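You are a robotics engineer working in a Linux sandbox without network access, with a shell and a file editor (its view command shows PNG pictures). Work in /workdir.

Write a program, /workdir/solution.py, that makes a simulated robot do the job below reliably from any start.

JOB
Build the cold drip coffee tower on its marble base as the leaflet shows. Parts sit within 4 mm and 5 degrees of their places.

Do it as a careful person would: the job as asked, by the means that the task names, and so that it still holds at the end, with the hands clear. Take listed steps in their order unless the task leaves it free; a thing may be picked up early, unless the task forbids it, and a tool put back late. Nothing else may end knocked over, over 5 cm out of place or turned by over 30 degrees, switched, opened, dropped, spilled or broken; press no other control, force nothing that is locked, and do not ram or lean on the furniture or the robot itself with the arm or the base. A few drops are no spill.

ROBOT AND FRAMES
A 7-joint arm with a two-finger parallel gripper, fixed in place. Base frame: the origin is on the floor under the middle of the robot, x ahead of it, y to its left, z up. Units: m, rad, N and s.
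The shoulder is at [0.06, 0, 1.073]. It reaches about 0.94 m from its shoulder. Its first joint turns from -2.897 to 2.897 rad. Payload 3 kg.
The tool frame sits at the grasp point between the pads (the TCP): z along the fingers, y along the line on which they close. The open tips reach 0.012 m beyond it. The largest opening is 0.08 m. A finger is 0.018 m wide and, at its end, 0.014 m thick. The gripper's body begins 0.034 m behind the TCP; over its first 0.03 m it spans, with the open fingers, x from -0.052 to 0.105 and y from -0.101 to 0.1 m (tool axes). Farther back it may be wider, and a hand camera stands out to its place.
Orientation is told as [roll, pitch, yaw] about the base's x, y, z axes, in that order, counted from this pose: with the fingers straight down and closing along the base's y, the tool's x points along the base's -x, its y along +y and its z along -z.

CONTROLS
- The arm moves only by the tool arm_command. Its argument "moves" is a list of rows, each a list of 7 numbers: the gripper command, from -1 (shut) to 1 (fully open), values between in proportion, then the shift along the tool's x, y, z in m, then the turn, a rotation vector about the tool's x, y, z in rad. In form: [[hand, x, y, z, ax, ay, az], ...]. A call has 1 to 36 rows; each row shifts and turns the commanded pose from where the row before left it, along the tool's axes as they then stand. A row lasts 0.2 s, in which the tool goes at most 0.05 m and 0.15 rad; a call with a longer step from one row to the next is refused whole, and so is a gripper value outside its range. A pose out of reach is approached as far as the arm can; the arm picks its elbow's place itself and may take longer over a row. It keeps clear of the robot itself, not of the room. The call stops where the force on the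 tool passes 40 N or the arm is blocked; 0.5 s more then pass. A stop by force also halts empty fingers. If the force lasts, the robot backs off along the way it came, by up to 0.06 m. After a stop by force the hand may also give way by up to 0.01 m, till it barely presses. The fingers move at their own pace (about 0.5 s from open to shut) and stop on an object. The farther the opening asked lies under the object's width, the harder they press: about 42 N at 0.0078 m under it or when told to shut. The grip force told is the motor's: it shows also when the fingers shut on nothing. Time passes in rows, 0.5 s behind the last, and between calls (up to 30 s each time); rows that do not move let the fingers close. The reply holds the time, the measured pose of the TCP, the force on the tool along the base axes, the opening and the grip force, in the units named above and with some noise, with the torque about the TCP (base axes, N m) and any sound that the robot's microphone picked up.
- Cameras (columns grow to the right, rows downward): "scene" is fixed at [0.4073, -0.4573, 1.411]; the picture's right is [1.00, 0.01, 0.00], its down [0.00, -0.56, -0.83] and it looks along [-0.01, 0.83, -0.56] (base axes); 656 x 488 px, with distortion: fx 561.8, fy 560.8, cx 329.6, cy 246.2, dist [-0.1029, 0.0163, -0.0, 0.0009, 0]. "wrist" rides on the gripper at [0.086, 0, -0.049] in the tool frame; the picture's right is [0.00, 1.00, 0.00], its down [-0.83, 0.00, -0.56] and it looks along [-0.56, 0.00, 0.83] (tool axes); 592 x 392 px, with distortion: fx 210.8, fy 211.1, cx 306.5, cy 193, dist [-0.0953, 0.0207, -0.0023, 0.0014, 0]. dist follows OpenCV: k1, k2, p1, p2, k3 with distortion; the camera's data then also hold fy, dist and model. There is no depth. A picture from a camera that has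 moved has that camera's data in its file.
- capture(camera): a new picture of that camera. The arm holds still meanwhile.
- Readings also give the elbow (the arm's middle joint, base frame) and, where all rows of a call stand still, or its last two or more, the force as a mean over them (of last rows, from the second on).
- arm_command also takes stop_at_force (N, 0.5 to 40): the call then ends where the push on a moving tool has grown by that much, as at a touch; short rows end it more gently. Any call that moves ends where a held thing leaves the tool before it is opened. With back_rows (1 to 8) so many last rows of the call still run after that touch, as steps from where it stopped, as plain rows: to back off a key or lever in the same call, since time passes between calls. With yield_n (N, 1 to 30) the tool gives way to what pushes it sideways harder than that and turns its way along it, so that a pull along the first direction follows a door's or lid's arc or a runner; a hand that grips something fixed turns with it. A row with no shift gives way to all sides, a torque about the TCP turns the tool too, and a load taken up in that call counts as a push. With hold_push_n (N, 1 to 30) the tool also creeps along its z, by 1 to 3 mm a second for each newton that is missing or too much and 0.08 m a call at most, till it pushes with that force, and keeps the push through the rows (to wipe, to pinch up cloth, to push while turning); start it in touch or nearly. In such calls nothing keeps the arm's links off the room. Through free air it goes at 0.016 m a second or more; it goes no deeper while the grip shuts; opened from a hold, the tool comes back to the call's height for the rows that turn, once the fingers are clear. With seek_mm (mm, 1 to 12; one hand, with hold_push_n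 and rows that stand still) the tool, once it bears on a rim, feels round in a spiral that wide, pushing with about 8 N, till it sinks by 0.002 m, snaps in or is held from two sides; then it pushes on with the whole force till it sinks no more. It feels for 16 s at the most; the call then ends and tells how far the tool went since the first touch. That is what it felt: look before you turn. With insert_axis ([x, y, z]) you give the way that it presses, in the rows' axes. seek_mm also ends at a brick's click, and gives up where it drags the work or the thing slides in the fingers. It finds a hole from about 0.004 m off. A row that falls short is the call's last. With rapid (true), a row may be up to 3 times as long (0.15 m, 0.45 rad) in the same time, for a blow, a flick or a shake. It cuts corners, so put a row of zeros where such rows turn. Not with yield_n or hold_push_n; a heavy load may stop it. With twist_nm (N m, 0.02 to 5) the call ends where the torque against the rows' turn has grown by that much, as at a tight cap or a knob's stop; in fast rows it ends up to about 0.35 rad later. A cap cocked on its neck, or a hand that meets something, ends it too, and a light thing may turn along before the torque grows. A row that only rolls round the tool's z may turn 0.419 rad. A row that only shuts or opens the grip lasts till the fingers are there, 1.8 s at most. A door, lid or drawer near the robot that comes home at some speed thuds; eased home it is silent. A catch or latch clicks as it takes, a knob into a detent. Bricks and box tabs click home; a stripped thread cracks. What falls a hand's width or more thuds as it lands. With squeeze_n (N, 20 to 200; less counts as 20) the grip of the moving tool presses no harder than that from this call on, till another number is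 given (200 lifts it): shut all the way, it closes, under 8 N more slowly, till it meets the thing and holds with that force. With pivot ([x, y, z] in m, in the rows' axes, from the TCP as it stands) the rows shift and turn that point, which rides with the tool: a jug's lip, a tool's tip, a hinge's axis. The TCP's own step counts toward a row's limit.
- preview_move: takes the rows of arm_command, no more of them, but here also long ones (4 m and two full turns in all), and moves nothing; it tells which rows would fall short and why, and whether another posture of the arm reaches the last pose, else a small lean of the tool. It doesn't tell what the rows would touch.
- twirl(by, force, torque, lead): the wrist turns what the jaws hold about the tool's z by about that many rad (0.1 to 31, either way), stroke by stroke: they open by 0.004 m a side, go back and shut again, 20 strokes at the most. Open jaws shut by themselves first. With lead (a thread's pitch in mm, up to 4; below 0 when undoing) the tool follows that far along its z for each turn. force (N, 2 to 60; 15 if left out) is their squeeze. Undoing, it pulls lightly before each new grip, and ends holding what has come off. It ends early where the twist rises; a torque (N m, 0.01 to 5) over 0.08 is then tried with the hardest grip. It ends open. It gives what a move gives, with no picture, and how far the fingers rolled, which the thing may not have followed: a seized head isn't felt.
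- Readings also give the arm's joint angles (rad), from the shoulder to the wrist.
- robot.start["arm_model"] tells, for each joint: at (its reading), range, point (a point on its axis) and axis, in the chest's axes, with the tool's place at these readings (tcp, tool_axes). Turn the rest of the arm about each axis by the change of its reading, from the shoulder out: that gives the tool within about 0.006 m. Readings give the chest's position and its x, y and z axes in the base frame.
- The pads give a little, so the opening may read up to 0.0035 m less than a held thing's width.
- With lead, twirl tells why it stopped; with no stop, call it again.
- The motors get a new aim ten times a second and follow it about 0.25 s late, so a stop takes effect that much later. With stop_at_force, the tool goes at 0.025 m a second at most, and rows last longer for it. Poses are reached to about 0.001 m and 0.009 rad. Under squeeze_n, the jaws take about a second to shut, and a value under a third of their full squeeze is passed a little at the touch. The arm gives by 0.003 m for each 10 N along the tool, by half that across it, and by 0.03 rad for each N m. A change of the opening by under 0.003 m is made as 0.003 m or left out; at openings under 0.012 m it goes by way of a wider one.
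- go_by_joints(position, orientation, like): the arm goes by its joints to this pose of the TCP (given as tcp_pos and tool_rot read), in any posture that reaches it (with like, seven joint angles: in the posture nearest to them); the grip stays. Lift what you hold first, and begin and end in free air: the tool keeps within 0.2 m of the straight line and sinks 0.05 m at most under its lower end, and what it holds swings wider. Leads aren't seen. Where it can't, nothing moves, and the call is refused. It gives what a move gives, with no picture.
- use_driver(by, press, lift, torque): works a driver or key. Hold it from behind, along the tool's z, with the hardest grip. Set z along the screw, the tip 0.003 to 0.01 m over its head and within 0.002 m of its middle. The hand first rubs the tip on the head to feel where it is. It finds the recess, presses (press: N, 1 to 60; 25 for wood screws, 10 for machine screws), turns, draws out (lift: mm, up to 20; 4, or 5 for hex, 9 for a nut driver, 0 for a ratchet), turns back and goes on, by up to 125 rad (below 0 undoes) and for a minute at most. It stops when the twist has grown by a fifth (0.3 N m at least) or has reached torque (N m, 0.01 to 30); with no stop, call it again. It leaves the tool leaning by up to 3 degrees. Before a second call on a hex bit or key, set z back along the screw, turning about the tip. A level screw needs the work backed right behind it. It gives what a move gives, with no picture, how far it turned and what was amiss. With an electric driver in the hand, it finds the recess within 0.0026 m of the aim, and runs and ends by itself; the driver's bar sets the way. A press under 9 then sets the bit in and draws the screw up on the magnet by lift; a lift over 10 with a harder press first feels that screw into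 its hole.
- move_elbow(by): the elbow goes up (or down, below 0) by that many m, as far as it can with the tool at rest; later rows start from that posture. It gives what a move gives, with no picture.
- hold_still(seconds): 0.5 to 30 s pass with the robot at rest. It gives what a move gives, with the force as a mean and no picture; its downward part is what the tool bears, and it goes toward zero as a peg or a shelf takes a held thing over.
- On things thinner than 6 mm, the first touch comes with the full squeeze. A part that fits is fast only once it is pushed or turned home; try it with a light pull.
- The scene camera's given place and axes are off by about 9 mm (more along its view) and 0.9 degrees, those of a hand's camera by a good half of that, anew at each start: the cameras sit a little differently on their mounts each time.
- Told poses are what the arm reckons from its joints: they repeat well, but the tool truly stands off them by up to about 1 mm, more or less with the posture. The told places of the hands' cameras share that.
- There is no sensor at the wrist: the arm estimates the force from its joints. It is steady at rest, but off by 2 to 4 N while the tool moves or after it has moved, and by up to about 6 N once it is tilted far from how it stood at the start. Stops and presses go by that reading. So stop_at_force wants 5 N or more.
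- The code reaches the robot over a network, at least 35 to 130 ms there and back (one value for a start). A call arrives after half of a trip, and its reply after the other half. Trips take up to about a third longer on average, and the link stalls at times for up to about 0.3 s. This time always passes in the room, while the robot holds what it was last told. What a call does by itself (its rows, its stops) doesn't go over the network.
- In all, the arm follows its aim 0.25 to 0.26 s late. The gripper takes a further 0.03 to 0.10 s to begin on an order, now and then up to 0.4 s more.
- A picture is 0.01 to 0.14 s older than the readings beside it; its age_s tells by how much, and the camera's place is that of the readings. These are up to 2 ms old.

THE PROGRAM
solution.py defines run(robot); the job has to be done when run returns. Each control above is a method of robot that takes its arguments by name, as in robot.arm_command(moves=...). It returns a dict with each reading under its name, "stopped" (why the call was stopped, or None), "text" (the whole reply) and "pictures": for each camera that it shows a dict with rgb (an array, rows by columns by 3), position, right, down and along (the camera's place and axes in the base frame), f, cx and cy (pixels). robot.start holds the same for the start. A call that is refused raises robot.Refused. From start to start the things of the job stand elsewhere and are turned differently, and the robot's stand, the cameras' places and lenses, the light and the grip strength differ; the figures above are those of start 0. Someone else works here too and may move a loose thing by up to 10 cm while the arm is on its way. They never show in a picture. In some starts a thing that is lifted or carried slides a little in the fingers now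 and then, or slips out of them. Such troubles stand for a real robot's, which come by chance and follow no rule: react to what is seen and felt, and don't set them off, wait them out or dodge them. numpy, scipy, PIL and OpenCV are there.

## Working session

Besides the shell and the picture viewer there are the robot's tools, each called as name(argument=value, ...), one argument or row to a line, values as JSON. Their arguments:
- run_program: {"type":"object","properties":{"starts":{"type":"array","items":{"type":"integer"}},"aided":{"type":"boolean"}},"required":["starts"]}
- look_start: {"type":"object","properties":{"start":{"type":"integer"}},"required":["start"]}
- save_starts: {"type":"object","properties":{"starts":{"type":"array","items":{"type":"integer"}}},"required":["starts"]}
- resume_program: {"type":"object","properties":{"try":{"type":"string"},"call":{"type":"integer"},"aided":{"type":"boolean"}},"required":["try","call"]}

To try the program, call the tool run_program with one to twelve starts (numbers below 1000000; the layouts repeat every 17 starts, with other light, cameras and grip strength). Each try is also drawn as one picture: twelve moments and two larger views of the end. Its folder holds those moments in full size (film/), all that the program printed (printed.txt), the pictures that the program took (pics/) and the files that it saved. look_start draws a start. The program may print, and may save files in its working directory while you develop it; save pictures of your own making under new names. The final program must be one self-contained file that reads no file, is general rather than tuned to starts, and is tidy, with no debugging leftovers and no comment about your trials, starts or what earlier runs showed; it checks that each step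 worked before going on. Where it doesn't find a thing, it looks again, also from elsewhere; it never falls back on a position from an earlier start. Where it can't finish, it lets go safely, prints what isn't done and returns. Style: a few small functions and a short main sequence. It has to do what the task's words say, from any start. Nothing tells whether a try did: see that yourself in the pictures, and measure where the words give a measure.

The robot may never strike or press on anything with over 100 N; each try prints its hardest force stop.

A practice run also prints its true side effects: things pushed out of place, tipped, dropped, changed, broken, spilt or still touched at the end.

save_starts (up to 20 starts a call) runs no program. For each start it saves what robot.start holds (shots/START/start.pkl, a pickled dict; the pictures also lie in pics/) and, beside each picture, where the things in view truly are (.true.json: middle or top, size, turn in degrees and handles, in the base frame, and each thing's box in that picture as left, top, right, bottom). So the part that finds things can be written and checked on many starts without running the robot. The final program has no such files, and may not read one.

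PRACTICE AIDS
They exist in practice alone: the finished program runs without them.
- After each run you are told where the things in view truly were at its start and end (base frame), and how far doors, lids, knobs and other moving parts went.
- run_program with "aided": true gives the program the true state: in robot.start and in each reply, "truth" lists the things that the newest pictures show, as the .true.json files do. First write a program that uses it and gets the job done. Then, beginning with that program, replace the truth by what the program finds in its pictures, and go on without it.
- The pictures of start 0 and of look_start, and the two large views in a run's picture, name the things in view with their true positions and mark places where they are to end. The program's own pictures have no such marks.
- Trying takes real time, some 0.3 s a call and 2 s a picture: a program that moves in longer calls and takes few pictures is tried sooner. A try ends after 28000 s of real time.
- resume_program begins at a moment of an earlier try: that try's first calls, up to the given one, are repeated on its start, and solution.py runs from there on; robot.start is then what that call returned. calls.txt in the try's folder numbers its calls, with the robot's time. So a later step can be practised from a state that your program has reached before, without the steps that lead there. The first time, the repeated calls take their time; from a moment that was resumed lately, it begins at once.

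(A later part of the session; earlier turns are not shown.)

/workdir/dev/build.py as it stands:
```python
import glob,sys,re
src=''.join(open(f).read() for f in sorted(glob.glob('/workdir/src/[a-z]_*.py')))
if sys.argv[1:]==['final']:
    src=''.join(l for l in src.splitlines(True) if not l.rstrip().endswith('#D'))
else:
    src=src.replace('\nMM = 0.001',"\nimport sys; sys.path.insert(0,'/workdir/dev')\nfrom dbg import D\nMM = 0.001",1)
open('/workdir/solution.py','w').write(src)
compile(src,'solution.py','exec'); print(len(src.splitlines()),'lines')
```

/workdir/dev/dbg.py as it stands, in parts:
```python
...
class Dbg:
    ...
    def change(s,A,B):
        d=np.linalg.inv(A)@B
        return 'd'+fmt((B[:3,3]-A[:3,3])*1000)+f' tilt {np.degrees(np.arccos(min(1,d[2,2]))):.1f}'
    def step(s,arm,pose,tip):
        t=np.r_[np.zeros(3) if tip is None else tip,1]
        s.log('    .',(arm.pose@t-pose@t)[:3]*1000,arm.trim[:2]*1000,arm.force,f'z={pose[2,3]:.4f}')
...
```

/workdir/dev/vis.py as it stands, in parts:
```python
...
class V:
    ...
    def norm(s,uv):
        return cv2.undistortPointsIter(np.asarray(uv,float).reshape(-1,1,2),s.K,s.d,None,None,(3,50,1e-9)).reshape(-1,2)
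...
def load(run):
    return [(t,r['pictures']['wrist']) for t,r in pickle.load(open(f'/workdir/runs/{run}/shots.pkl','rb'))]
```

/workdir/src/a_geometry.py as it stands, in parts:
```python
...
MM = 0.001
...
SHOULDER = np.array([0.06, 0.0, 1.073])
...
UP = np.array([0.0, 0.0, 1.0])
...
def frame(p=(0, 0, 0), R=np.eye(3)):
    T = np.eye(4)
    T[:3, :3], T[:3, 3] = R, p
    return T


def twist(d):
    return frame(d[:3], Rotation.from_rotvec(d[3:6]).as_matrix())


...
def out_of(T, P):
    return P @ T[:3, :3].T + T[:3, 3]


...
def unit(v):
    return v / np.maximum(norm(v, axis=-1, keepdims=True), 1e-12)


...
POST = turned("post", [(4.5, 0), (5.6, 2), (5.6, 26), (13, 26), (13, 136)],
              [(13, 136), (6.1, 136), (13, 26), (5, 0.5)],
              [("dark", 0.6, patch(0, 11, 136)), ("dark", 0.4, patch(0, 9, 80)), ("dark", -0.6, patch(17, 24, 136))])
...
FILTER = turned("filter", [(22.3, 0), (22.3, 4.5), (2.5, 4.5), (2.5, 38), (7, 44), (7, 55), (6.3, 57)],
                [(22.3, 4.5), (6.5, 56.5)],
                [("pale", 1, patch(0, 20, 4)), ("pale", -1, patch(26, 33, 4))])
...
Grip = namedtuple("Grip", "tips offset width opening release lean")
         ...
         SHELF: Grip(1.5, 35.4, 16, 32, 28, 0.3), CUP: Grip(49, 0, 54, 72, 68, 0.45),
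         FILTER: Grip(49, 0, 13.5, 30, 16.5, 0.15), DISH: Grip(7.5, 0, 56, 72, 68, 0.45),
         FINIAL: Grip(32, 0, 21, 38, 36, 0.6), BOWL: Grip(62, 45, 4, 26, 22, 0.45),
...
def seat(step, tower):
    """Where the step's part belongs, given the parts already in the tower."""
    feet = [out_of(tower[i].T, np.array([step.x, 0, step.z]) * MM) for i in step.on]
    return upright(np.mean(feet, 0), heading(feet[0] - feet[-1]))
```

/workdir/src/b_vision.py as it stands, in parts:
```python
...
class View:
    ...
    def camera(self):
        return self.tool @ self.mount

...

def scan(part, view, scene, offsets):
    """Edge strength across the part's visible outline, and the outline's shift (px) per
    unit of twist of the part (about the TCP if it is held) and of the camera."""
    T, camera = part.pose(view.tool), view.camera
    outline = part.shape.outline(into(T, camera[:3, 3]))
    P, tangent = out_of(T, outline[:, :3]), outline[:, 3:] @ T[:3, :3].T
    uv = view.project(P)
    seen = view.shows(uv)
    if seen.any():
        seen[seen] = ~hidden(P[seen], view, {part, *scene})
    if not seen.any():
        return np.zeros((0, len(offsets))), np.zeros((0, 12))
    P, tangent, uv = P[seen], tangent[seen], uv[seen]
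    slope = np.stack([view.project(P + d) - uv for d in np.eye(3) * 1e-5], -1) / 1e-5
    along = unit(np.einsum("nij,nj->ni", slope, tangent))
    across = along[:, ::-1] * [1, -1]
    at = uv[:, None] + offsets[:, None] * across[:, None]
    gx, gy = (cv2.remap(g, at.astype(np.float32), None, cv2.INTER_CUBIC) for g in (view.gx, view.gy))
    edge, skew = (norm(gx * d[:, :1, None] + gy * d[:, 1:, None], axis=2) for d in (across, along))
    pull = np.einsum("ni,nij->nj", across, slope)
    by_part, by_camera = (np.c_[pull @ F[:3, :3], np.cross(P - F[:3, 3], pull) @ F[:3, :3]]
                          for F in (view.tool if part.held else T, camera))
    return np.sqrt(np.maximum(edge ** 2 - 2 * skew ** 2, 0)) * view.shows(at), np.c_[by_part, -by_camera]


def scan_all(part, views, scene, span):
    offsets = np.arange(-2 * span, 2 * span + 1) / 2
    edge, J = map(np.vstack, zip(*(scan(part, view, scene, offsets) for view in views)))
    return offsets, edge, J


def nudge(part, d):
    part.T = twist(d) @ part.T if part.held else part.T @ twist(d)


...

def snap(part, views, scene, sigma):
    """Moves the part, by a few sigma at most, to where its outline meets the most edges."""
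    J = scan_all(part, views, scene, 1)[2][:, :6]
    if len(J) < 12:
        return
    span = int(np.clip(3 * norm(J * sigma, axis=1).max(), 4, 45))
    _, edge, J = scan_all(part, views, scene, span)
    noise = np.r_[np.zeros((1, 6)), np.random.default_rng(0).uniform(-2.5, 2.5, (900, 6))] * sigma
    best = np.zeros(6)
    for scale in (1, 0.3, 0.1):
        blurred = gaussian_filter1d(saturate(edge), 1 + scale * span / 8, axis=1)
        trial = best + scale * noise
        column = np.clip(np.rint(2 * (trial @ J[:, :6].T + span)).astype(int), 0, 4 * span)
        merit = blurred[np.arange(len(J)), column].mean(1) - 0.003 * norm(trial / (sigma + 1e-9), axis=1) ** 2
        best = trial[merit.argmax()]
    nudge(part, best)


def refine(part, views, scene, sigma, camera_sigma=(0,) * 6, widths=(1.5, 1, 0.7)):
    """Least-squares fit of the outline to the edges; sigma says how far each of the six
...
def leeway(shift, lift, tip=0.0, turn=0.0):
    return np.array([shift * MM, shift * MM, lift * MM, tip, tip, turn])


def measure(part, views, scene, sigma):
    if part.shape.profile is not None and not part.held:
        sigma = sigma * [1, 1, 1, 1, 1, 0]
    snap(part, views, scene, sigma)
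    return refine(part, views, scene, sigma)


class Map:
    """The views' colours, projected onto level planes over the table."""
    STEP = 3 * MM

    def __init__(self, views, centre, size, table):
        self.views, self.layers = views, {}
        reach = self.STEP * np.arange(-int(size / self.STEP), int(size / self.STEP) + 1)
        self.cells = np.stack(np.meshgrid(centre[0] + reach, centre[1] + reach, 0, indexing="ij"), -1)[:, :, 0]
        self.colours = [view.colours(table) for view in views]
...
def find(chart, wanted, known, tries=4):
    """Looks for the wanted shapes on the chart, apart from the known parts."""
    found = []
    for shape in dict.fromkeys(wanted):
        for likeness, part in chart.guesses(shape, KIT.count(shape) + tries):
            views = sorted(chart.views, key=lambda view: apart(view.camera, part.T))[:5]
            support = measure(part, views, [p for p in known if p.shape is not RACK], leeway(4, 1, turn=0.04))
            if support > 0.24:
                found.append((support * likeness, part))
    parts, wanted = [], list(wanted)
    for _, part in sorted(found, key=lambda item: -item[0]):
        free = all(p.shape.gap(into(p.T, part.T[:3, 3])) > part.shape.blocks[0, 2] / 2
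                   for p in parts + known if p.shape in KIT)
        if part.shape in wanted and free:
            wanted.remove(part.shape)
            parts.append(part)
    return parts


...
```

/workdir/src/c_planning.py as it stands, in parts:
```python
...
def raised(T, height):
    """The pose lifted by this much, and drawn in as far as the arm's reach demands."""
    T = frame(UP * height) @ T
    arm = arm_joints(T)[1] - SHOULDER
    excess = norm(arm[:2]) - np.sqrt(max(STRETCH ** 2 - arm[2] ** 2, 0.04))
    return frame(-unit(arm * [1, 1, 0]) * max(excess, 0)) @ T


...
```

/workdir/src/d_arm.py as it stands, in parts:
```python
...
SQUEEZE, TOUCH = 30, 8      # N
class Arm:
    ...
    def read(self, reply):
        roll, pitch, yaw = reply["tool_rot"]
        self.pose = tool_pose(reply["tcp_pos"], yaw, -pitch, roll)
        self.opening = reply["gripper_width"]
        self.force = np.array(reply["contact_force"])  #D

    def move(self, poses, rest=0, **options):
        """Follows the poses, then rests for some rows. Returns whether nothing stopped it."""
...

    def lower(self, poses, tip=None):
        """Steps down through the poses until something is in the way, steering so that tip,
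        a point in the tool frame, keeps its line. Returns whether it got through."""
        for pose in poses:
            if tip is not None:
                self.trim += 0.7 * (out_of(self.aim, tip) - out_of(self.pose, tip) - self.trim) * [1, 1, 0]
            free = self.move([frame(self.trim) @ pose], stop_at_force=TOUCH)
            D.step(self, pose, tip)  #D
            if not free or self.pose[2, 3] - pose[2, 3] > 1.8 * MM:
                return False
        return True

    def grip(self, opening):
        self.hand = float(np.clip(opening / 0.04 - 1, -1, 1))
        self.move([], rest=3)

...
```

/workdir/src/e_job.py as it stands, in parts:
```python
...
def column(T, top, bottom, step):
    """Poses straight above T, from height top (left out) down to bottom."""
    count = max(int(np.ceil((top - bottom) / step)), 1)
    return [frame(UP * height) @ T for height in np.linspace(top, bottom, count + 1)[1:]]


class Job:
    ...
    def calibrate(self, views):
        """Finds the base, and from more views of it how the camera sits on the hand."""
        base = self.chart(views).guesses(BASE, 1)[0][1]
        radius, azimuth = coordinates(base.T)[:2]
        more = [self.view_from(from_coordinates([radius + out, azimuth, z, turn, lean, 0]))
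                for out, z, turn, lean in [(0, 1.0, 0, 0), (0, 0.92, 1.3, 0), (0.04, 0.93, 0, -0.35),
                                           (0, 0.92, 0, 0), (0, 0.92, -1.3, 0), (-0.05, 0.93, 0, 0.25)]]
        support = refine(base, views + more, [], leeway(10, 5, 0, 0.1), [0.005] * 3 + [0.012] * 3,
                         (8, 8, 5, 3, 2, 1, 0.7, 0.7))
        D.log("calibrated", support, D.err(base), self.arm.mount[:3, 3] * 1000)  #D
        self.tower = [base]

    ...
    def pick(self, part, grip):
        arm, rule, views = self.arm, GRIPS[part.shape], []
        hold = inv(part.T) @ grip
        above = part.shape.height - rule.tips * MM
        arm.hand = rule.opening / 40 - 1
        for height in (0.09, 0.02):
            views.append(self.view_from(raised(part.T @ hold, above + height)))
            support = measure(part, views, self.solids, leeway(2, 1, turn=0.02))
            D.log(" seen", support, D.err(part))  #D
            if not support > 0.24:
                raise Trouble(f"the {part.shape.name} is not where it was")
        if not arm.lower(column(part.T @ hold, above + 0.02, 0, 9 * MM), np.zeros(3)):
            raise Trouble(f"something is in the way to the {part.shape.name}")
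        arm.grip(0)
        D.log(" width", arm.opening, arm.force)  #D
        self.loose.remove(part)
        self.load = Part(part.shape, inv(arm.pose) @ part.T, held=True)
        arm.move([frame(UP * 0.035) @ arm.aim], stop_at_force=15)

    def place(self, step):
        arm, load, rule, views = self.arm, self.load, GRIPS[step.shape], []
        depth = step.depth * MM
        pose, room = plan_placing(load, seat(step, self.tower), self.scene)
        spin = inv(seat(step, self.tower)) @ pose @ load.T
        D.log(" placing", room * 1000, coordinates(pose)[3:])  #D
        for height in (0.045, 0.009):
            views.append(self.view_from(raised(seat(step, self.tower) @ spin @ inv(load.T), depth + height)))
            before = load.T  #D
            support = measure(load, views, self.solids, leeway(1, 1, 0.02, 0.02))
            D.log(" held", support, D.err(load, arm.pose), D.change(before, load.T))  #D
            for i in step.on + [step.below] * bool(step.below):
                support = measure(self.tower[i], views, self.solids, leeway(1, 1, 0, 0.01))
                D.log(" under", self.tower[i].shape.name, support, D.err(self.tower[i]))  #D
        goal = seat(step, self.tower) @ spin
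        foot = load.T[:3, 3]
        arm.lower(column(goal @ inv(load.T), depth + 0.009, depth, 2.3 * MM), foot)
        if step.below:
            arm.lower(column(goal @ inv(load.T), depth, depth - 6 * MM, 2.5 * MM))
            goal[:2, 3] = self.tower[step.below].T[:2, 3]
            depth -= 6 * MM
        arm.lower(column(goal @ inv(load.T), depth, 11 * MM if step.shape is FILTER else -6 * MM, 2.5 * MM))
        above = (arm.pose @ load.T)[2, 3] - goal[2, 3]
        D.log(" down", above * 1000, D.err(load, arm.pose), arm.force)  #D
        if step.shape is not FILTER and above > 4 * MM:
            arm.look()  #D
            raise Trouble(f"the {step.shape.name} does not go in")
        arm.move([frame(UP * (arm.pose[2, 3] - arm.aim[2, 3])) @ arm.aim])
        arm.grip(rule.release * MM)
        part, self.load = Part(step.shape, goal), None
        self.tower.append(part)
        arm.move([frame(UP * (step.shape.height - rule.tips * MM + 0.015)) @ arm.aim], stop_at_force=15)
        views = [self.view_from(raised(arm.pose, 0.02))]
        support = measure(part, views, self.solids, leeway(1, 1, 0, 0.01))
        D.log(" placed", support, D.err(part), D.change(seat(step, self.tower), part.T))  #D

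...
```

View /workdir/tmp/a.png

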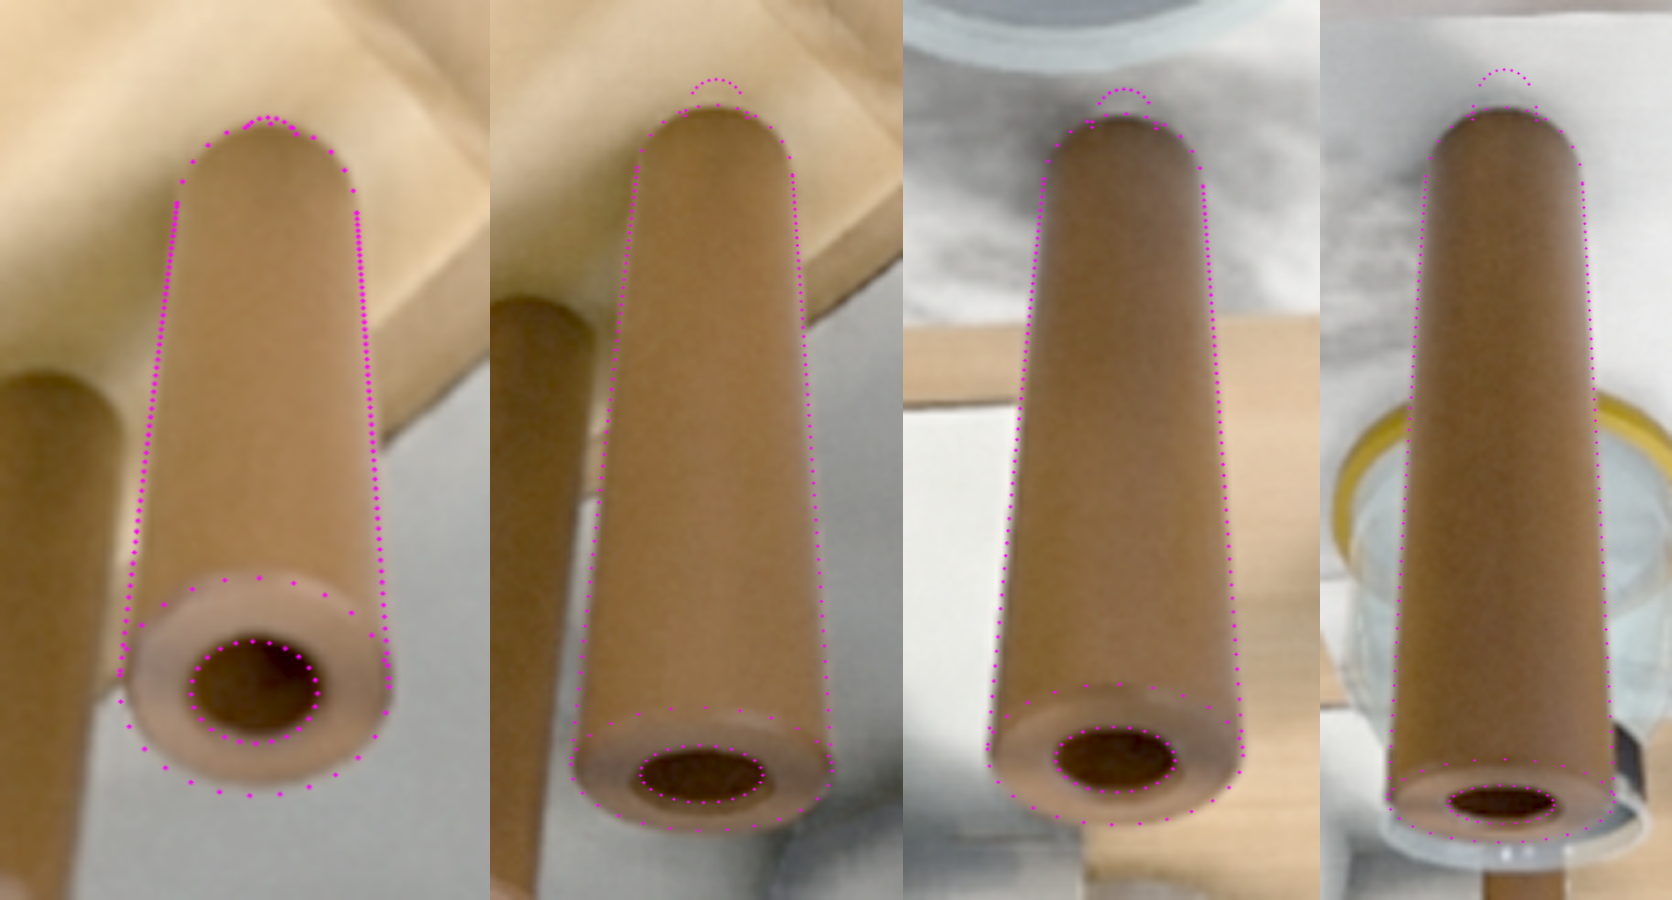

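```bash
cd /workdir; python3 - <<'E'
p='src/b_vision.py'; s=open(p).read()
s=s.replace('''def scan(part, view, scene, offsets):
    """Edge strength across the part's visible outline, and the outline's shift (px) per
    unit of twist of the part (about the TCP if it is held) and of the camera."""''','''def scan(part, pivot, view, scene, offsets):
    """Edge strength across the part's visible outline, and the outline's shift (px) per
    unit of twist of the part about the pivot and of the camera."""''')
s=s.replace('''    by_part, by_camera = (np.c_[pull @ F[:3, :3], np.cross(P - F[:3, 3], pull) @ F[:3, :3]]
                          for F in (view.tool if part.held else T, camera))''','''    by_part, by_camera = (np.c_[pull @ F[:3, :3], np.cross(P - F[:3, 3], pull) @ F[:3, :3]] for F in (pivot, camera))''')
s=s.replace('''def scan_all(part, views, scene, span):
    offsets = np.arange(-2 * span, 2 * span + 1) / 2
    edge, J = map(np.vstack, zip(*(scan(part, view, scene, offsets) for view in views)))
    return offsets, edge, J


def nudge(part, d):
    part.T = twist(d) @ part.T if part.held else part.T @ twist(d)
''','''def scan_all(group, views, scene, span):
    """A group of parts moves as one: about the TCP if it is held, else about its first part."""
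    offsets = np.arange(-2 * span, 2 * span + 1) / 2
    scans = [scan(part, view.tool if part.held else group[0].T, view, scene, offsets)
             for part in group for view in views]
    return offsets, *map(np.vstack, zip(*scans))


def nudge(group, d):
    pivot = np.eye(4) if group[0].held else group[0].T
    for part in group:
        part.T = pivot @ twist(d) @ inv(pivot) @ part.T
''')
a=s.index('def snap('); b=s.index('class Map')
t=s[a:b].replace('(part,','(group,').replace('Moves the part, by a few sigma at most, to where its outline','Moves the group, by a few sigma at most, to where its outline')
t=t.replace('''    if part.shape.profile is not None and not part.held:
        sigma = sigma * [1, 1, 1, 1, 1, 0]
''','')
s=s[:a]+t+s[b:]
s=s.replace("support = measure(part, views, [p","support = measure([part], views, [p")
open(p,'w').write(s)

p='src/d_arm.py'; s=open(p).read()
a=s.index('    def lower('); b=s.index('    def grip(')
s=s[:a]+'''    def settle(self, pose, tip):
        """Brings tip, a point in the tool frame, exactly where the pose has it. The joints
        stick on tiny corrections, so the same short approach is repeated with a new trim."""
        aside = frame(2 * MM * (UP + unit(np.cross(UP, pose[:3, 3] - SHOULDER))))
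        self.trim = np.zeros(3)
        for attempt in range(6):
            self.move([aside @ frame(self.trim) @ pose, frame(self.trim) @ pose], stop_at_force=TOUCH)
            miss = out_of(self.pose, tip) - out_of(pose, tip)
            D.step(self, pose, tip)  #D
            if norm(miss[:2]) < (0.25 + 0.05 * attempt) * MM:
                break
            self.trim -= 0.8 * np.clip(miss, -1.5 * MM, 1.5 * MM)
        self.trim[2] = self.aim[2, 3] - self.pose[2, 3]

    def lower(self, poses):
        """Steps down through the poses. Returns whether nothing was in the way."""
        for pose in poses:
            free = self.move([frame(self.trim) @ pose], stop_at_force=TOUCH)
            D.step(self, pose, None)  #D
            if not free or self.pose[2, 3] - pose[2, 3] > 1.8 * MM:
                return False
        return True

'''+s[b:]
open(p,'w').write(s)

p='src/e_job.py'; s=open(p).read()
s=s.replace("refine(base, views","refine([base], views").replace("measure(part, views","measure([part], views")
s=s.replace('''        if not arm.lower(column(part.T @ hold, above + 0.02, 0, 9 * MM), np.zeros(3)):
''','''        arm.settle(raised(part.T @ hold, above + 0.012), np.zeros(3))
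        if not arm.lower(column(part.T @ hold, above + 0.012, 0, 9 * MM)):
''')
a=s.index('            support = measure(load'); b=s.index('        above = (arm.pose @ load.T)')
s=s[:a]+'''            support = measure([load], views, self.solids, leeway(1, 1, 0.02, 0.02))
            D.log(" held", support, D.err(load, arm.pose), D.change(before, load.T))  #D
            support = measure(self.tower, views, self.solids, leeway(1, 0.7, 0, 0.006))
            D.log(" tower", support, D.err(self.tower[0]))  #D
        for i in step.on + [step.below] * bool(step.below):
            before = self.tower[i].T  #D
            support = refine([self.tower[i]], views, self.solids, leeway(0.4, 0, 0, 0.005))
            D.log(" under", self.tower[i].shape.name, support, D.err(self.tower[i]), D.change(before, self.tower[i].T))  #D
        goal = seat(step, self.tower) @ spin
        arm.settle(frame(UP * (depth + 3 * MM)) @ goal @ inv(load.T), load.T[:3, 3])
        if step.below:
            arm.lower(column(goal @ inv(load.T), depth + 3 * MM, depth - 7 * MM, 2.5 * MM))
            goal[:2, 3] = self.tower[step.below].T[:2, 3]
            depth -= 10 * MM
        arm.lower(column(goal @ inv(load.T), depth + 3 * MM, 11 * MM if step.shape is FILTER else -6 * MM, 2.5 * MM))
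'''+s[b:]
s=s.replace('''        arm.grip(rule.release * MM)
''','''        arm.grip(rule.release * MM)
        if step.shape is FILTER:
            arm.grip(0)
''')
s=s.replace('''        support = measure([part], views, self.solids, leeway(1, 1, 0, 0.01))
''','''        measure(self.tower[:-1], views, self.solids, leeway(1, 0.7, 0, 0.006))
        part.T = seat(step, self.tower) @ spin
        support = measure([part], views, self.solids, leeway(0.7, 0, 0, 0.01))
''')
open(p,'w').write(s)
p='src/a_geometry.py'; s=open(p).read()
s=s.replace("[(13, 136), (6.1, 136), (13, 26), (5, 0.5)]","[(12.5, 135.6), (6.4, 135.7), (12.7, 26.3), (5, 0.5)]")
s=s.replace("FILTER: Grip(49, 0, 13.5, 30, 16.5, 0.15)","FILTER: Grip(49, 0, 13.5, 30, 16, 0.15)")
open(p,'w').write(s)
E
python3 dev/build.py
```

```text
915 lines
```

run_program(
  starts=[13,14],
  aided=true,
)

```text
start 13: the program ran to its end; ended at 226 s after 181 calls; force stops 1, the hardest at 40 N; side effects: none; picture: runs/015_start13/film.png
truly, at the start (base frame, m): marble tower base middle [0.494, 0.506, 0.758], turned 44.0 degrees; walnut post middle [0.68, 0.461, 0.81], turned -45.0 degrees; walnut post middle [0.716, 0.426, 0.81], turned -45.0 degrees; walnut post middle [0.751, 0.39, 0.81], turned -45.0 degrees; walnut post middle [0.786, 0.355, 0.81], turned -45.0 degrees; walnut ring shelf middle [0.643, 0.288, 0.746], turned -47.0 degrees; brass finial middle [0.372, 0.413, 0.766], turned -4.0 degrees; walnut ring shelf middle [0.536, 0.241, 0.746], turned 136.0 degrees; brass finial middle [0.829, 0.312, 0.766], turned 78.0 degrees; small glass carafe middle [0.421, 0.636, 0.781], turned -116.0 degrees; glass grounds cup middle [0.254, 0.553, 0.776], turned -47.0 degrees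; steel filter disc middle [0.28, 0.452, 0.768], turned -156.0 degrees; white drip dish middle [0.137, 0.602, 0.749], turned -48.0 degrees; glass water bowl middle [0.234, 0.809, 0.782], turned 135.0 degrees; red valve needle middle [0.73, 0.334, 0.775], turned -45.0 degrees; walnut tower lid middle [0.101, 0.76, 0.756], turned 35.0 degrees
truly, at the end (base frame, m): marble tower base middle [0.494, 0.506, 0.758], turned 44.0 degrees; walnut post middle [0.433, 0.446, 0.812], turned -3.0 degrees; walnut post middle [0.716, 0.426, 0.81], turned -45.0 degrees; walnut post middle [0.751, 0.39, 0.81], turned -45.0 degrees; walnut post middle [0.554, 0.565, 0.812], turned -28.0 degrees; walnut ring shelf middle [0.643, 0.288, 0.746], turned -47.0 degrees; brass finial middle [0.372, 0.413, 0.766], turned -4.0 degrees; walnut ring shelf middle [0.494, 0.505, 0.886], turned -135.0 degrees; brass finial middle [0.829, 0.312, 0.766], turned 78.0 degrees; small glass carafe middle [0.494, 0.505, 0.811], turned -130.0 degrees; glass grounds cup middle [0.312, 0.565, 0.776], turned -47.0 degrees; steel filter disc middle [0.28, 0.452, 0.768], turned -156.0 degrees; white drip dish middle [0.137, 0.602, 0.749], turned -48.0 degrees; glass water bowl middle [0.234, 0.809, 0.782], turned 135.0 degrees; red valve needle middle [0.73, 0.334, 0.775], turned -45.0 degrees; walnut tower lid middle [0.101, 0.76, 0.756], turned 35.0 degrees
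Not done: something is in the way to the cup

start 14: the program ran to its end; ended at 739 s after 583 calls; force stops 0; side effects: none; picture: runs/015_start14/film.png
truly, at the start (base frame, m): marble tower base middle [0.38, 0.575, 0.758], turned 134.0 degrees; walnut post middle [0.562, 0.45, 0.81], turned -47.0 degrees; walnut post middle [0.596, 0.414, 0.81], turned -47.0 degrees; walnut post middle [0.631, 0.377, 0.81], turned -47.0 degrees; walnut post middle [0.665, 0.341, 0.81], turned -47.0 degrees; walnut ring shelf middle [0.505, 0.202, 0.746], turned 45.0 degrees; brass finial middle [0.262, 0.528, 0.766], turned 26.0 degrees; walnut ring shelf middle [0.313, 0.289, 0.746], turned 138.0 degrees; brass finial middle [0.306, 0.491, 0.766], turned -148.0 degrees; small glass carafe middle [0.133, 0.635, 0.781], turned 153.0 degrees; glass grounds cup middle [0.361, 0.413, 0.776], turned 168.0 degrees; steel filter disc middle [0.128, 0.492, 0.768], turned -24.0 degrees; white drip dish middle [0.019, 0.592, 0.749], turned -81.0 degrees; glass water bowl middle [0.151, 0.81, 0.782], turned -40.0 degrees; red valve needle middle [0.609, 0.322, 0.775], turned -47.0 degrees; walnut tower lid middle [-0.011, 0.732, 0.756], turned 128.0 degrees
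truly, at the end (base frame, m): marble tower base middle [0.38, 0.575, 0.758], turned 134.0 degrees; walnut post middle [0.438, 0.514, 0.812], turned -1.0 degrees; walnut post middle [0.439, 0.514, 0.934], turned -30.0 degrees; walnut post middle [0.321, 0.637, 0.934], turned -62.0 degrees; walnut post middle [0.321, 0.637, 0.812], turned -47.0 degrees; walnut ring shelf middle [0.38, 0.575, 0.886], turned 134.0 degrees; brass finial middle [0.321, 0.637, 1.014], turned 89.0 degrees; walnut ring shelf middle [0.38, 0.575, 1.008], turned 134.0 degrees; brass finial middle [0.438, 0.513, 1.014], turned -148.0 degrees; small glass carafe middle [0.379, 0.575, 0.811], turned 139.0 degrees; glass grounds cup middle [0.381, 0.575, 0.894], turned -178.0 degrees; steel filter disc middle [0.073, 0.529, 0.769], turned -25.0 degrees; white drip dish middle [0.381, 0.574, 0.932], turned -110.0 degrees; glass water bowl middle [0.38, 0.577, 1.034], turned -39.0 degrees; walnut tower lid middle [0.38, 0.577, 1.086], turned 84.0 degrees
```

```bash
cd /workdir; grep -v '^[0-9]*     \.' runs/015_start13/log.txt | tail -12| cut -c1-200; echo; grep -v '^[0-9]*     \.' runs/015_start14/log.txt | cut -c1-200
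```

```text
157  tower 0.458 <-1.4 0.0 0.0 y0.3>
159  held 0.695 <-1.1 0.9 -0.7 y-0.4 T1> d[0.42 -0.36 -0.37] tilt 0.3
159  tower 0.429 <-1.2 -0.0 0.1 y0.4>
159  under post 0.512 <-0.7 1.3 0.1> d[0.16 -0.02 0.00] tilt 0.0
159  under post 0.341 <-0.4 0.8 0.1> d[-0.40 -0.08 0.00] tilt 0.0
166  down -0.646 <-0.6 1.7 -11.5 y-0.4 T1> [-0.40 -0.60 4.80]
171  placed 0.533 <-0.1 0.5 0.2 y-0.4> d[0.72 -1.25 0.00] tilt 0.0
171 STEP 5 cup 22.3 [-0.02 -0.00]
173  seen 0.461 <-0.7 0.7 0.1>
174 miss 2.19 0.00216 [0.59 1.23 0.84 -0.03 -0.00 0.00] [0.59 1.24 0.85 -0.03 -0.00 0.00]
176  seen 0.247 <-58.7 -11.3 0.1>
181 stopped stopped in row 1: the force on the tool passed its limit at 40 N (the readings are from after the stop); the commanded pose is now the measured one [0.70 0.60 -0.30]

31 calibrated 0.559 <-0.2 0.2 -0.1 y-0.3> [90.5 -2.89 -50.6]
31 found ((filter <-0.1 0.2 1.5>) (dish <0.2 -0.1 0.4>) (needle <0.3 0.1 0.6>) (shelf <0.6 -0.2 0.0 y-0.1>) (lid <0.1 -0.1 -0.3>) (finial <0.8 -0.6 0.0>) (finial <0.3 0.2 0.0>) (post <0.0 0.1 0.1>) (p
31 STEP 1 carafe 28 [-0.06 -0.00]
33  seen 0.452 <0.2 0.2 -0.0>
35  seen 0.442 <0.1 0.2 0.2>
42  width 0.054 [3.00 1.60 1.80]
43  placing 40 [0.08 0.00 0.00]
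45  held 0.403 <0.8 1.9 -0.5> d[-1.91 -0.03 0.72] tilt 0.4
45  tower 0.642 <-0.2 0.3 0.0 y-0.3>
47  held 0.452 <0.6 0.5 0.2> d[1.54 -0.07 -0.59] tilt 0.5
47  tower 0.594 <-0.3 0.3 0.0 y-0.2>
47  under base 0.594 <-0.3 0.3 0.0 y-0.3> d[0.00 0.00 0.00] tilt 0.0
57  down 0.297 <0.5 1.6 -14.7> [-0.80 1.90 7.60]
62  placed 0.403 <0.4 0.2 0.0> d[-0.22 0.01 -0.00] tilt 0.0
62 STEP 2 post 6.45 [0.88 0.15]
64  seen 0.522 <0.2 0.9 -0.7>
66  seen 0.471 <0.2 1.1 -0.6>
74  width 0.0256 [2.80 0.60 2.10]
75  placing 16.6 [0.21 0.15 -0.00]
77  held 0.46 <0.6 0.9 -0.1> d[0.55 -0.56 -1.09] tilt 0.8
77  tower 0.461 <-0.5 -0.1 0.3 y-0.3>
79  held 0.443 <0.7 1.9 0.1 T1> d[-0.03 0.09 0.16] tilt 0.2
79  tower 0.427 <-0.4 0.2 0.2 y-0.3>
79  under base 0.499 <-0.3 0.3 0.2 y-0.3> d[0.09 0.10 0.00] tilt 0.0
96  down 0.122 <0.6 2.1 -34.7 T1> [1.20 1.20 9.10]
101  placed 0.35 <0.3 1.3 0.4> d[-0.01 0.39 0.00] tilt 0.0
101 STEP 3 post 4.76 [-0.57 0.30]
103  seen 0.412 <0.9 0.4 -0.7>
105  seen 0.426 <2.5 0.7 -1.1>
114  width 0.0256 [1.60 0.90 4.70]
115  placing 14 [0.02 0.30 0.00]
117  held 0.7 <1.0 2.2 -1.1> d[1.65 -0.00 -0.86] tilt 1.3
117  tower 0.497 <-0.5 0.4 0.3 y-0.3>
119  held 0.672 <1.1 1.7 -0.8 T1> d[0.15 -0.03 -0.13] tilt 0.1
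119  tower 0.482 <-0.3 0.3 0.4 y-0.2>
119  under base 0.616 <-0.2 0.1 0.4 y-0.2> d[0.12 -0.13 0.00] tilt 0.0
135  down -0.728 <2.2 2.6 -36.3 T1> [2.80 2.40 5.60]
140  placed 0.5 <0.6 1.2 0.5> d[0.09 0.33 0.00] tilt 0.0
140 STEP 4 shelf 34.5 [-0.05 -0.00]
142  seen 0.743 <0.7 0.4 -0.1 y0.3>
144  seen 0.663 <0.8 0.6 0.1 y0.4>
150  width 0.0148 [1.00 0.70 3.90]
151  placing 40 [0.89 -0.00 -0.00]
153  held 0.605 <-0.2 1.1 0.5 y-0.3> d[-0.64 0.42 0.01] tilt 0.3
153  tower 0.46 <-0.2 0.0 0.4 y-0.3>
155  held 0.616 <-0.1 0.3 0.2 y-0.2> d[0.00 0.02 -0.01] tilt 0.0
155  tower 0.449 <-0.2 -0.0 0.4 y-0.3>
155  under post 0.414 <0.1 1.0 0.4> d[0.16 0.07 0.00] tilt 0.0
155  under post 0.434 <0.7 0.8 0.4> d[0.17 0.06 0.00] tilt 0.0
164  down -0.217 <0.1 1.0 -8.8 y-0.1> [0.40 1.10 8.60]
169  placed 0.591 <0.0 0.8 0.1 y-0.1> d[0.28 0.43 -0.00] tilt 0.0
169 STEP 5 cup 22.3 [-0.08 -0.00]
171  seen 0.449 <0.3 0.5 0.6>
173  seen 0.411 <0.2 0.7 0.2>
184  width 0.054 [1.70 3.30 2.20]
185  placing 36.7 [0.07 0.00 0.00]
187  held 0.37 <0.5 0.4 0.9> d[-0.45 -0.42 -0.08] tilt 0.6
187  tower 0.509 <-0.3 0.3 0.2 y-0.3>
189  held 0.368 <0.3 0.6 0.6 T1> d[0.01 0.13 -0.03] tilt 0.2
189  tower 0.497 <-0.3 0.1 0.2 y-0.3>
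189  under shelf 0.535 <0.1 1.0 0.2 y-0.2> d[0.03 -0.04 -0.00] tilt 0.0
209  down 0.103 <0.6 0.5 -42.7 T1> [-1.90 -0.30 10.5]
214  placed 0.459 <0.0 0.5 0.2> d[-0.22 -0.39 -0.00] tilt 0.0
214 STEP 6 filter 26.2 [-0.06 -0.00]
216  seen 0.547 <-0.2 -0.1 1.6>
218  seen 0.274 <54.8 -37.3 1.2>
223  width 0 [0.00 2.10 2.60]
224  placing 26.8 [0.07 -0.00 -0.00]
226  held 0.16 <303.6 46.0 233.2> d[1.73 4.42 0.86] tilt 2.9
226  tower 0.466 <-0.3 -0.1 -0.1 y-0.3>
228  held 0.135 <306.3 44.9 198.1> d[1.89 1.19 -0.14] tilt 2.1
228  tower 0.442 <-0.1 -0.0 0.1 y-0.3>
228  under cup 0.415 <0.1 0.4 0.1> d[0.03 0.02 -0.00] tilt 0.0
255  down 10.4 <306.6 46.0 132.0> [2.70 3.20 1.70]
261  placed 0.105 <308.8 46.8 121.8> d[1.34 0.38 -0.00] tilt 0.0
261 STEP 7 dish 35.4 [-0.07 -0.00]
262 miss 2.02 0.00289 [0.59 1.64 0.86 -0.07 -0.00 0.00] [0.59 1.64 0.86 -0.07 -0.00 -0.00]
264  seen 0.7 <0.2 0.1 0.3>
266  seen 0.661 <-0.1 -0.0 0.5>
274  width 0.0544 [0.30 3.40 3.20]
275  placing 40 [-0.02 -0.00 -0.00]
277  held 0.578 <0.2 0.2 0.7> d[-0.25 0.91 0.35] tilt 0.2
277  tower 0.358 <0.3 -0.2 0.1 y-0.2>
279  held 0.615 <0.0 1.1 0.8> d[-0.20 -0.01 0.09] tilt 0.2
279  tower 0.348 <0.2 -0.1 0.1 y-0.2>
279  under cup 0.401 <0.1 0.3 0.1> d[0.62 -0.15 -0.00] tilt 0.0
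286  down -0.677 <0.4 0.2 -14.6> [1.90 0.50 6.50]
291  placed 0.554 <0.3 -0.1 1.1> d[0.15 -1.51 -0.00] tilt 0.0
291 STEP 8 post 4.34 [0.82 0.60]
293  seen 0.557 <0.4 3.2 -1.8>
295  seen 0.456 <0.2 2.6 -1.3>
307  width 0.0258 [2.60 1.50 3.60]
308  placing 40 [-0.05 0.60 0.00]
310  held 0.504 <0.6 1.1 0.6> d[0.89 -0.36 -2.59] tilt 1.2
310  tower 0.448 <0.3 0.3 -0.5 y-0.4>
312  held 0.505 <0.2 1.6 0.9 T1> d[0.05 0.08 -0.06] tilt 0.1
312  tower 0.395 <0.3 0.4 -0.7 y-0.3>
312  under shelf 0.475 <0.7 1.3 -0.7 y-0.2> d[-0.07 0.05 -0.00] tilt 0.0
312  under post 0.537 <0.4 1.6 -0.7> d[-0.15 0.19 0.00] tilt 0.0
328  down 1.26 <-0.9 1.7 -33.4 T1> [3.90 1.50 5.10]
333  placed 0.529 <1.1 3.6 -0.7> d[0.35 1.95 -0.00] tilt 0.0
333 STEP 9 post 18.2 [0.03 0.15]
335  seen 0.458 <1.0 0.6 -1.1>
337  seen 0.41 <1.7 1.0 -1.8>
346  width 0.0258 [2.00 2.40 2.50]
347  placing 39.2 [0.03 0.15 0.00]
349  held 0.497 <0.3 1.6 0.6> d[0.81 0.21 -2.09] tilt 0.9
349  tower 0.375 <-0.3 -0.3 -0.6 y0.1>
351  held 0.487 <0.9 1.4 -0.2 T1> d[-0.23 -0.08 0.13] tilt 0.0
351  tower 0.367 <-0.4 -0.3 -0.4 y0.3>
351  under shelf 0.468 <0.1 0.7 -0.4 y0.1> d[0.11 0.08 0.00] tilt 0.0
351  under post 0.503 <1.2 1.4 -0.4> d[-0.09 0.15 0.00] tilt 0.0
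368  down 0.546 <0.7 0.5 -34.8 T1> [-0.10 2.50 10.1]
373  placed 0.455 <0.4 1.5 -0.4> d[-0.04 -0.14 -0.00] tilt 0.0
373 STEP 10 shelf 34.5 [0.79 -0.00]
375  seen 0.785 <0.5 0.3 0.1 y-0.0>
377  seen 0.718 <0.4 0.4 0.2 y-0.0>
387  width 0.0148 [1.30 1.20 3.20]
388  placing 40 [0.53 0.00 -0.00]
390  held 0.647 <-0.3 0.6 0.2 y0.5> d[0.65 0.49 0.18] tilt 0.3
390  tower 0.404 <0.1 -0.3 -0.5 y0.0>
392  held 0.618 <-0.1 0.6 0.0 y0.5> d[0.02 0.02 -0.01] tilt 0.0
392  tower 0.404 <0.1 -0.0 -0.5 y-0.1>
392  under post 0.516 <-0.0 2.8 -0.5> d[-0.75 -0.16 -0.00] tilt 0.0
392  under post 0.439 <0.2 1.2 -0.5> d[0.03 -0.16 0.00] tilt 0.0
400  down 0.59 <-0.9 0.1 -7.9 y0.5> [1.80 1.10 5.20]
405  placed 0.578 <0.1 0.9 -0.2 y0.5> d[-0.12 0.37 0.00] tilt 0.0
405 STEP 11 finial 15.2 [-1.05 -0.00]
407  seen 0.489 <-0.1 0.5 -0.2>
409  seen 0.427 <0.0 0.7 0.2>
416  width 0.0212 [1.60 1.00 1.90]
417  placing 40 [0.04 -0.01 0.00]
419  held 0.383 <0.3 1.5 -0.0> d[-1.38 0.53 0.19] tilt 0.6
419  tower 0.454 <0.5 -0.7 -0.2 y-0.2>
421  held 0.409 <-0.0 1.2 0.3> d[0.77 0.02 -0.12] tilt 1.0
421  tower 0.421 <0.3 -0.5 -0.2 y-0.2>
421  under shelf 0.555 <0.2 0.4 -0.2 y0.5> d[-0.06 0.07 0.00] tilt 0.0
421  under post 0.589 <0.6 2.2 -0.2> d[0.34 -0.14 -0.00] tilt 0.0
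436  down 0.443 <-0.4 1.6 -34.7> [0.20 0.80 8.80]
441  placed 0.418 <-0.1 0.4 -0.1> d[-0.45 0.08 -0.00] tilt 0.0
441 STEP 12 finial 20.6 [-0.03 0.15]
443  seen 0.436 <0.3 -0.4 -0.1>
445  seen 0.408 <0.7 0.4 0.4>
452  width 0.0212 [1.00 3.40 0.00]
453  placing 40 [0.12 0.15 0.00]
455  held 0.416 <0.7 1.1 0.1> d[-0.88 -0.00 0.76] tilt 0.4
455  tower 0.418 <-0.0 -0.5 -0.3 y-0.1>
457  held 0.458 <-0.0 1.5 -0.2> d[0.11 0.02 0.14] tilt 0.3
457  tower 0.41 <-0.4 -0.3 -0.4 y-0.0>
457  under shelf 0.563 <-0.4 1.4 -0.4 y-0.4> d[0.07 -0.24 0.00] tilt 0.0
457  under post 0.395 <-0.2 0.2 -0.4> d[-0.02 0.24 -0.00] tilt 0.0
472  down 0.192 <-0.0 -0.3 -34.3> [0.90 1.60 6.90]
477  placed 0.387 <1.1 1.6 -0.4> d[0.59 -0.22 -0.00] tilt 0.0
477 STEP 13 bowl 16.9 [-0.53 -0.00]
479  seen 0.363 <-0.1 -0.1 1.7>
481  seen 0.421 <-0.2 0.1 1.1>
488  width 0.0044 [0.00 -0.50 3.70]
489  placing 14.3 [-0.12 -0.00 0.00]
491  held 0.478 <-0.2 -0.3 0.9 T1> d[-0.13 -1.31 -0.26] tilt 0.5
491  tower 0.402 <-0.0 -0.5 -0.6 y-0.0>
493  held 0.482 <-0.5 -0.1 0.6> d[0.08 -0.01 -0.03] tilt 0.0
493  tower 0.395 <-0.1 -0.4 -0.6 y-0.0>
493  under shelf 0.418 <-0.2 1.0 -0.6 y-0.4> d[-0.07 -0.22 0.00] tilt 0.0
507  down 2.62 <-1.1 -1.8 -28.4> [0.90 2.80 7.00]
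512  placed 0.368 <-0.6 1.4 -1.0> d[-0.55 1.29 0.00] tilt 0.0
512 STEP 14 needle 19 [0.01 -0.00]
513 miss 2.94 0.00669 [0.64 0.53 0.91 0.01 -0.00 0.00] [0.64 0.53 0.91 0.01 -0.00 0.00]
515  seen 0.372 <0.2 0.4 0.6>
517  seen 0.398 <0.8 1.0 0.0>
528  width 0.0152 [2.60 2.30 1.10]
529  placing 18.3 [-0.02 0.00 -0.00]
531  held 0.432 <0.4 0.7 0.2> d[1.45 -0.31 -0.89] tilt 1.5
531  tower 0.365 <0.5 -0.7 -0.2 y0.1>
533  held 0.444 <-0.1 -0.1 0.3 T2> d[1.42 -0.10 -0.29] tilt 0.8
533  tower 0.354 <0.5 -0.6 -0.1 y0.1>
533  under bowl 0.31 <-0.1 0.9 -0.6> d[0.16 -0.29 0.00] tilt 0.0
547  down 1.82 <0.8 -0.2 -27.8 T2> [1.60 0.70 9.90]
552  placed 0.497 <0.4 1.7 -0.4> d[0.50 1.85 -0.00] tilt 0.0
552 STEP 15 lid 29.5 [0.08 -0.00]
553 miss 2.75 0.00569 [0.74 1.67 0.87 0.08 -0.00 0.00] [0.74 1.67 0.87 0.08 -0.00 -0.01]
555  seen 0.606 <0.0 -0.0 -0.1>
557  seen 0.509 <-0.1 0.4 0.1>
565  width 0.021 [1.00 1.40 1.70]
566  placing 40 [-0.10 -0.00 0.00]
568  held 0.457 <0.0 -0.1 -0.2> d[0.12 0.13 1.12] tilt 2.5
568  tower 0.398 <0.6 -0.6 0.3 y-0.0>
569 miss 2.33 0.00386 [0.66 1.06 1.11 -0.09 -0.05 -0.00] [0.66 1.06 1.11 -0.09 -0.05 0.00]
571  held 0.47 <0.1 -0.3 -0.8 T3> d[-0.07 -0.12 -0.04] tilt 0.4
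571  tower 0.386 <0.5 -0.5 0.2 y-0.0>
571  under bowl 0.429 <-0.0 0.0 -0.3> d[-0.01 0.03 0.00] tilt 0.0
578  down -1.02 <-1.0 0.3 -16.8 T3> [-0.60 0.40 5.70]
583  placed 0.461 <-0.0 0.1 0.1> d[0.41 0.08 0.00] tilt 0.0
```

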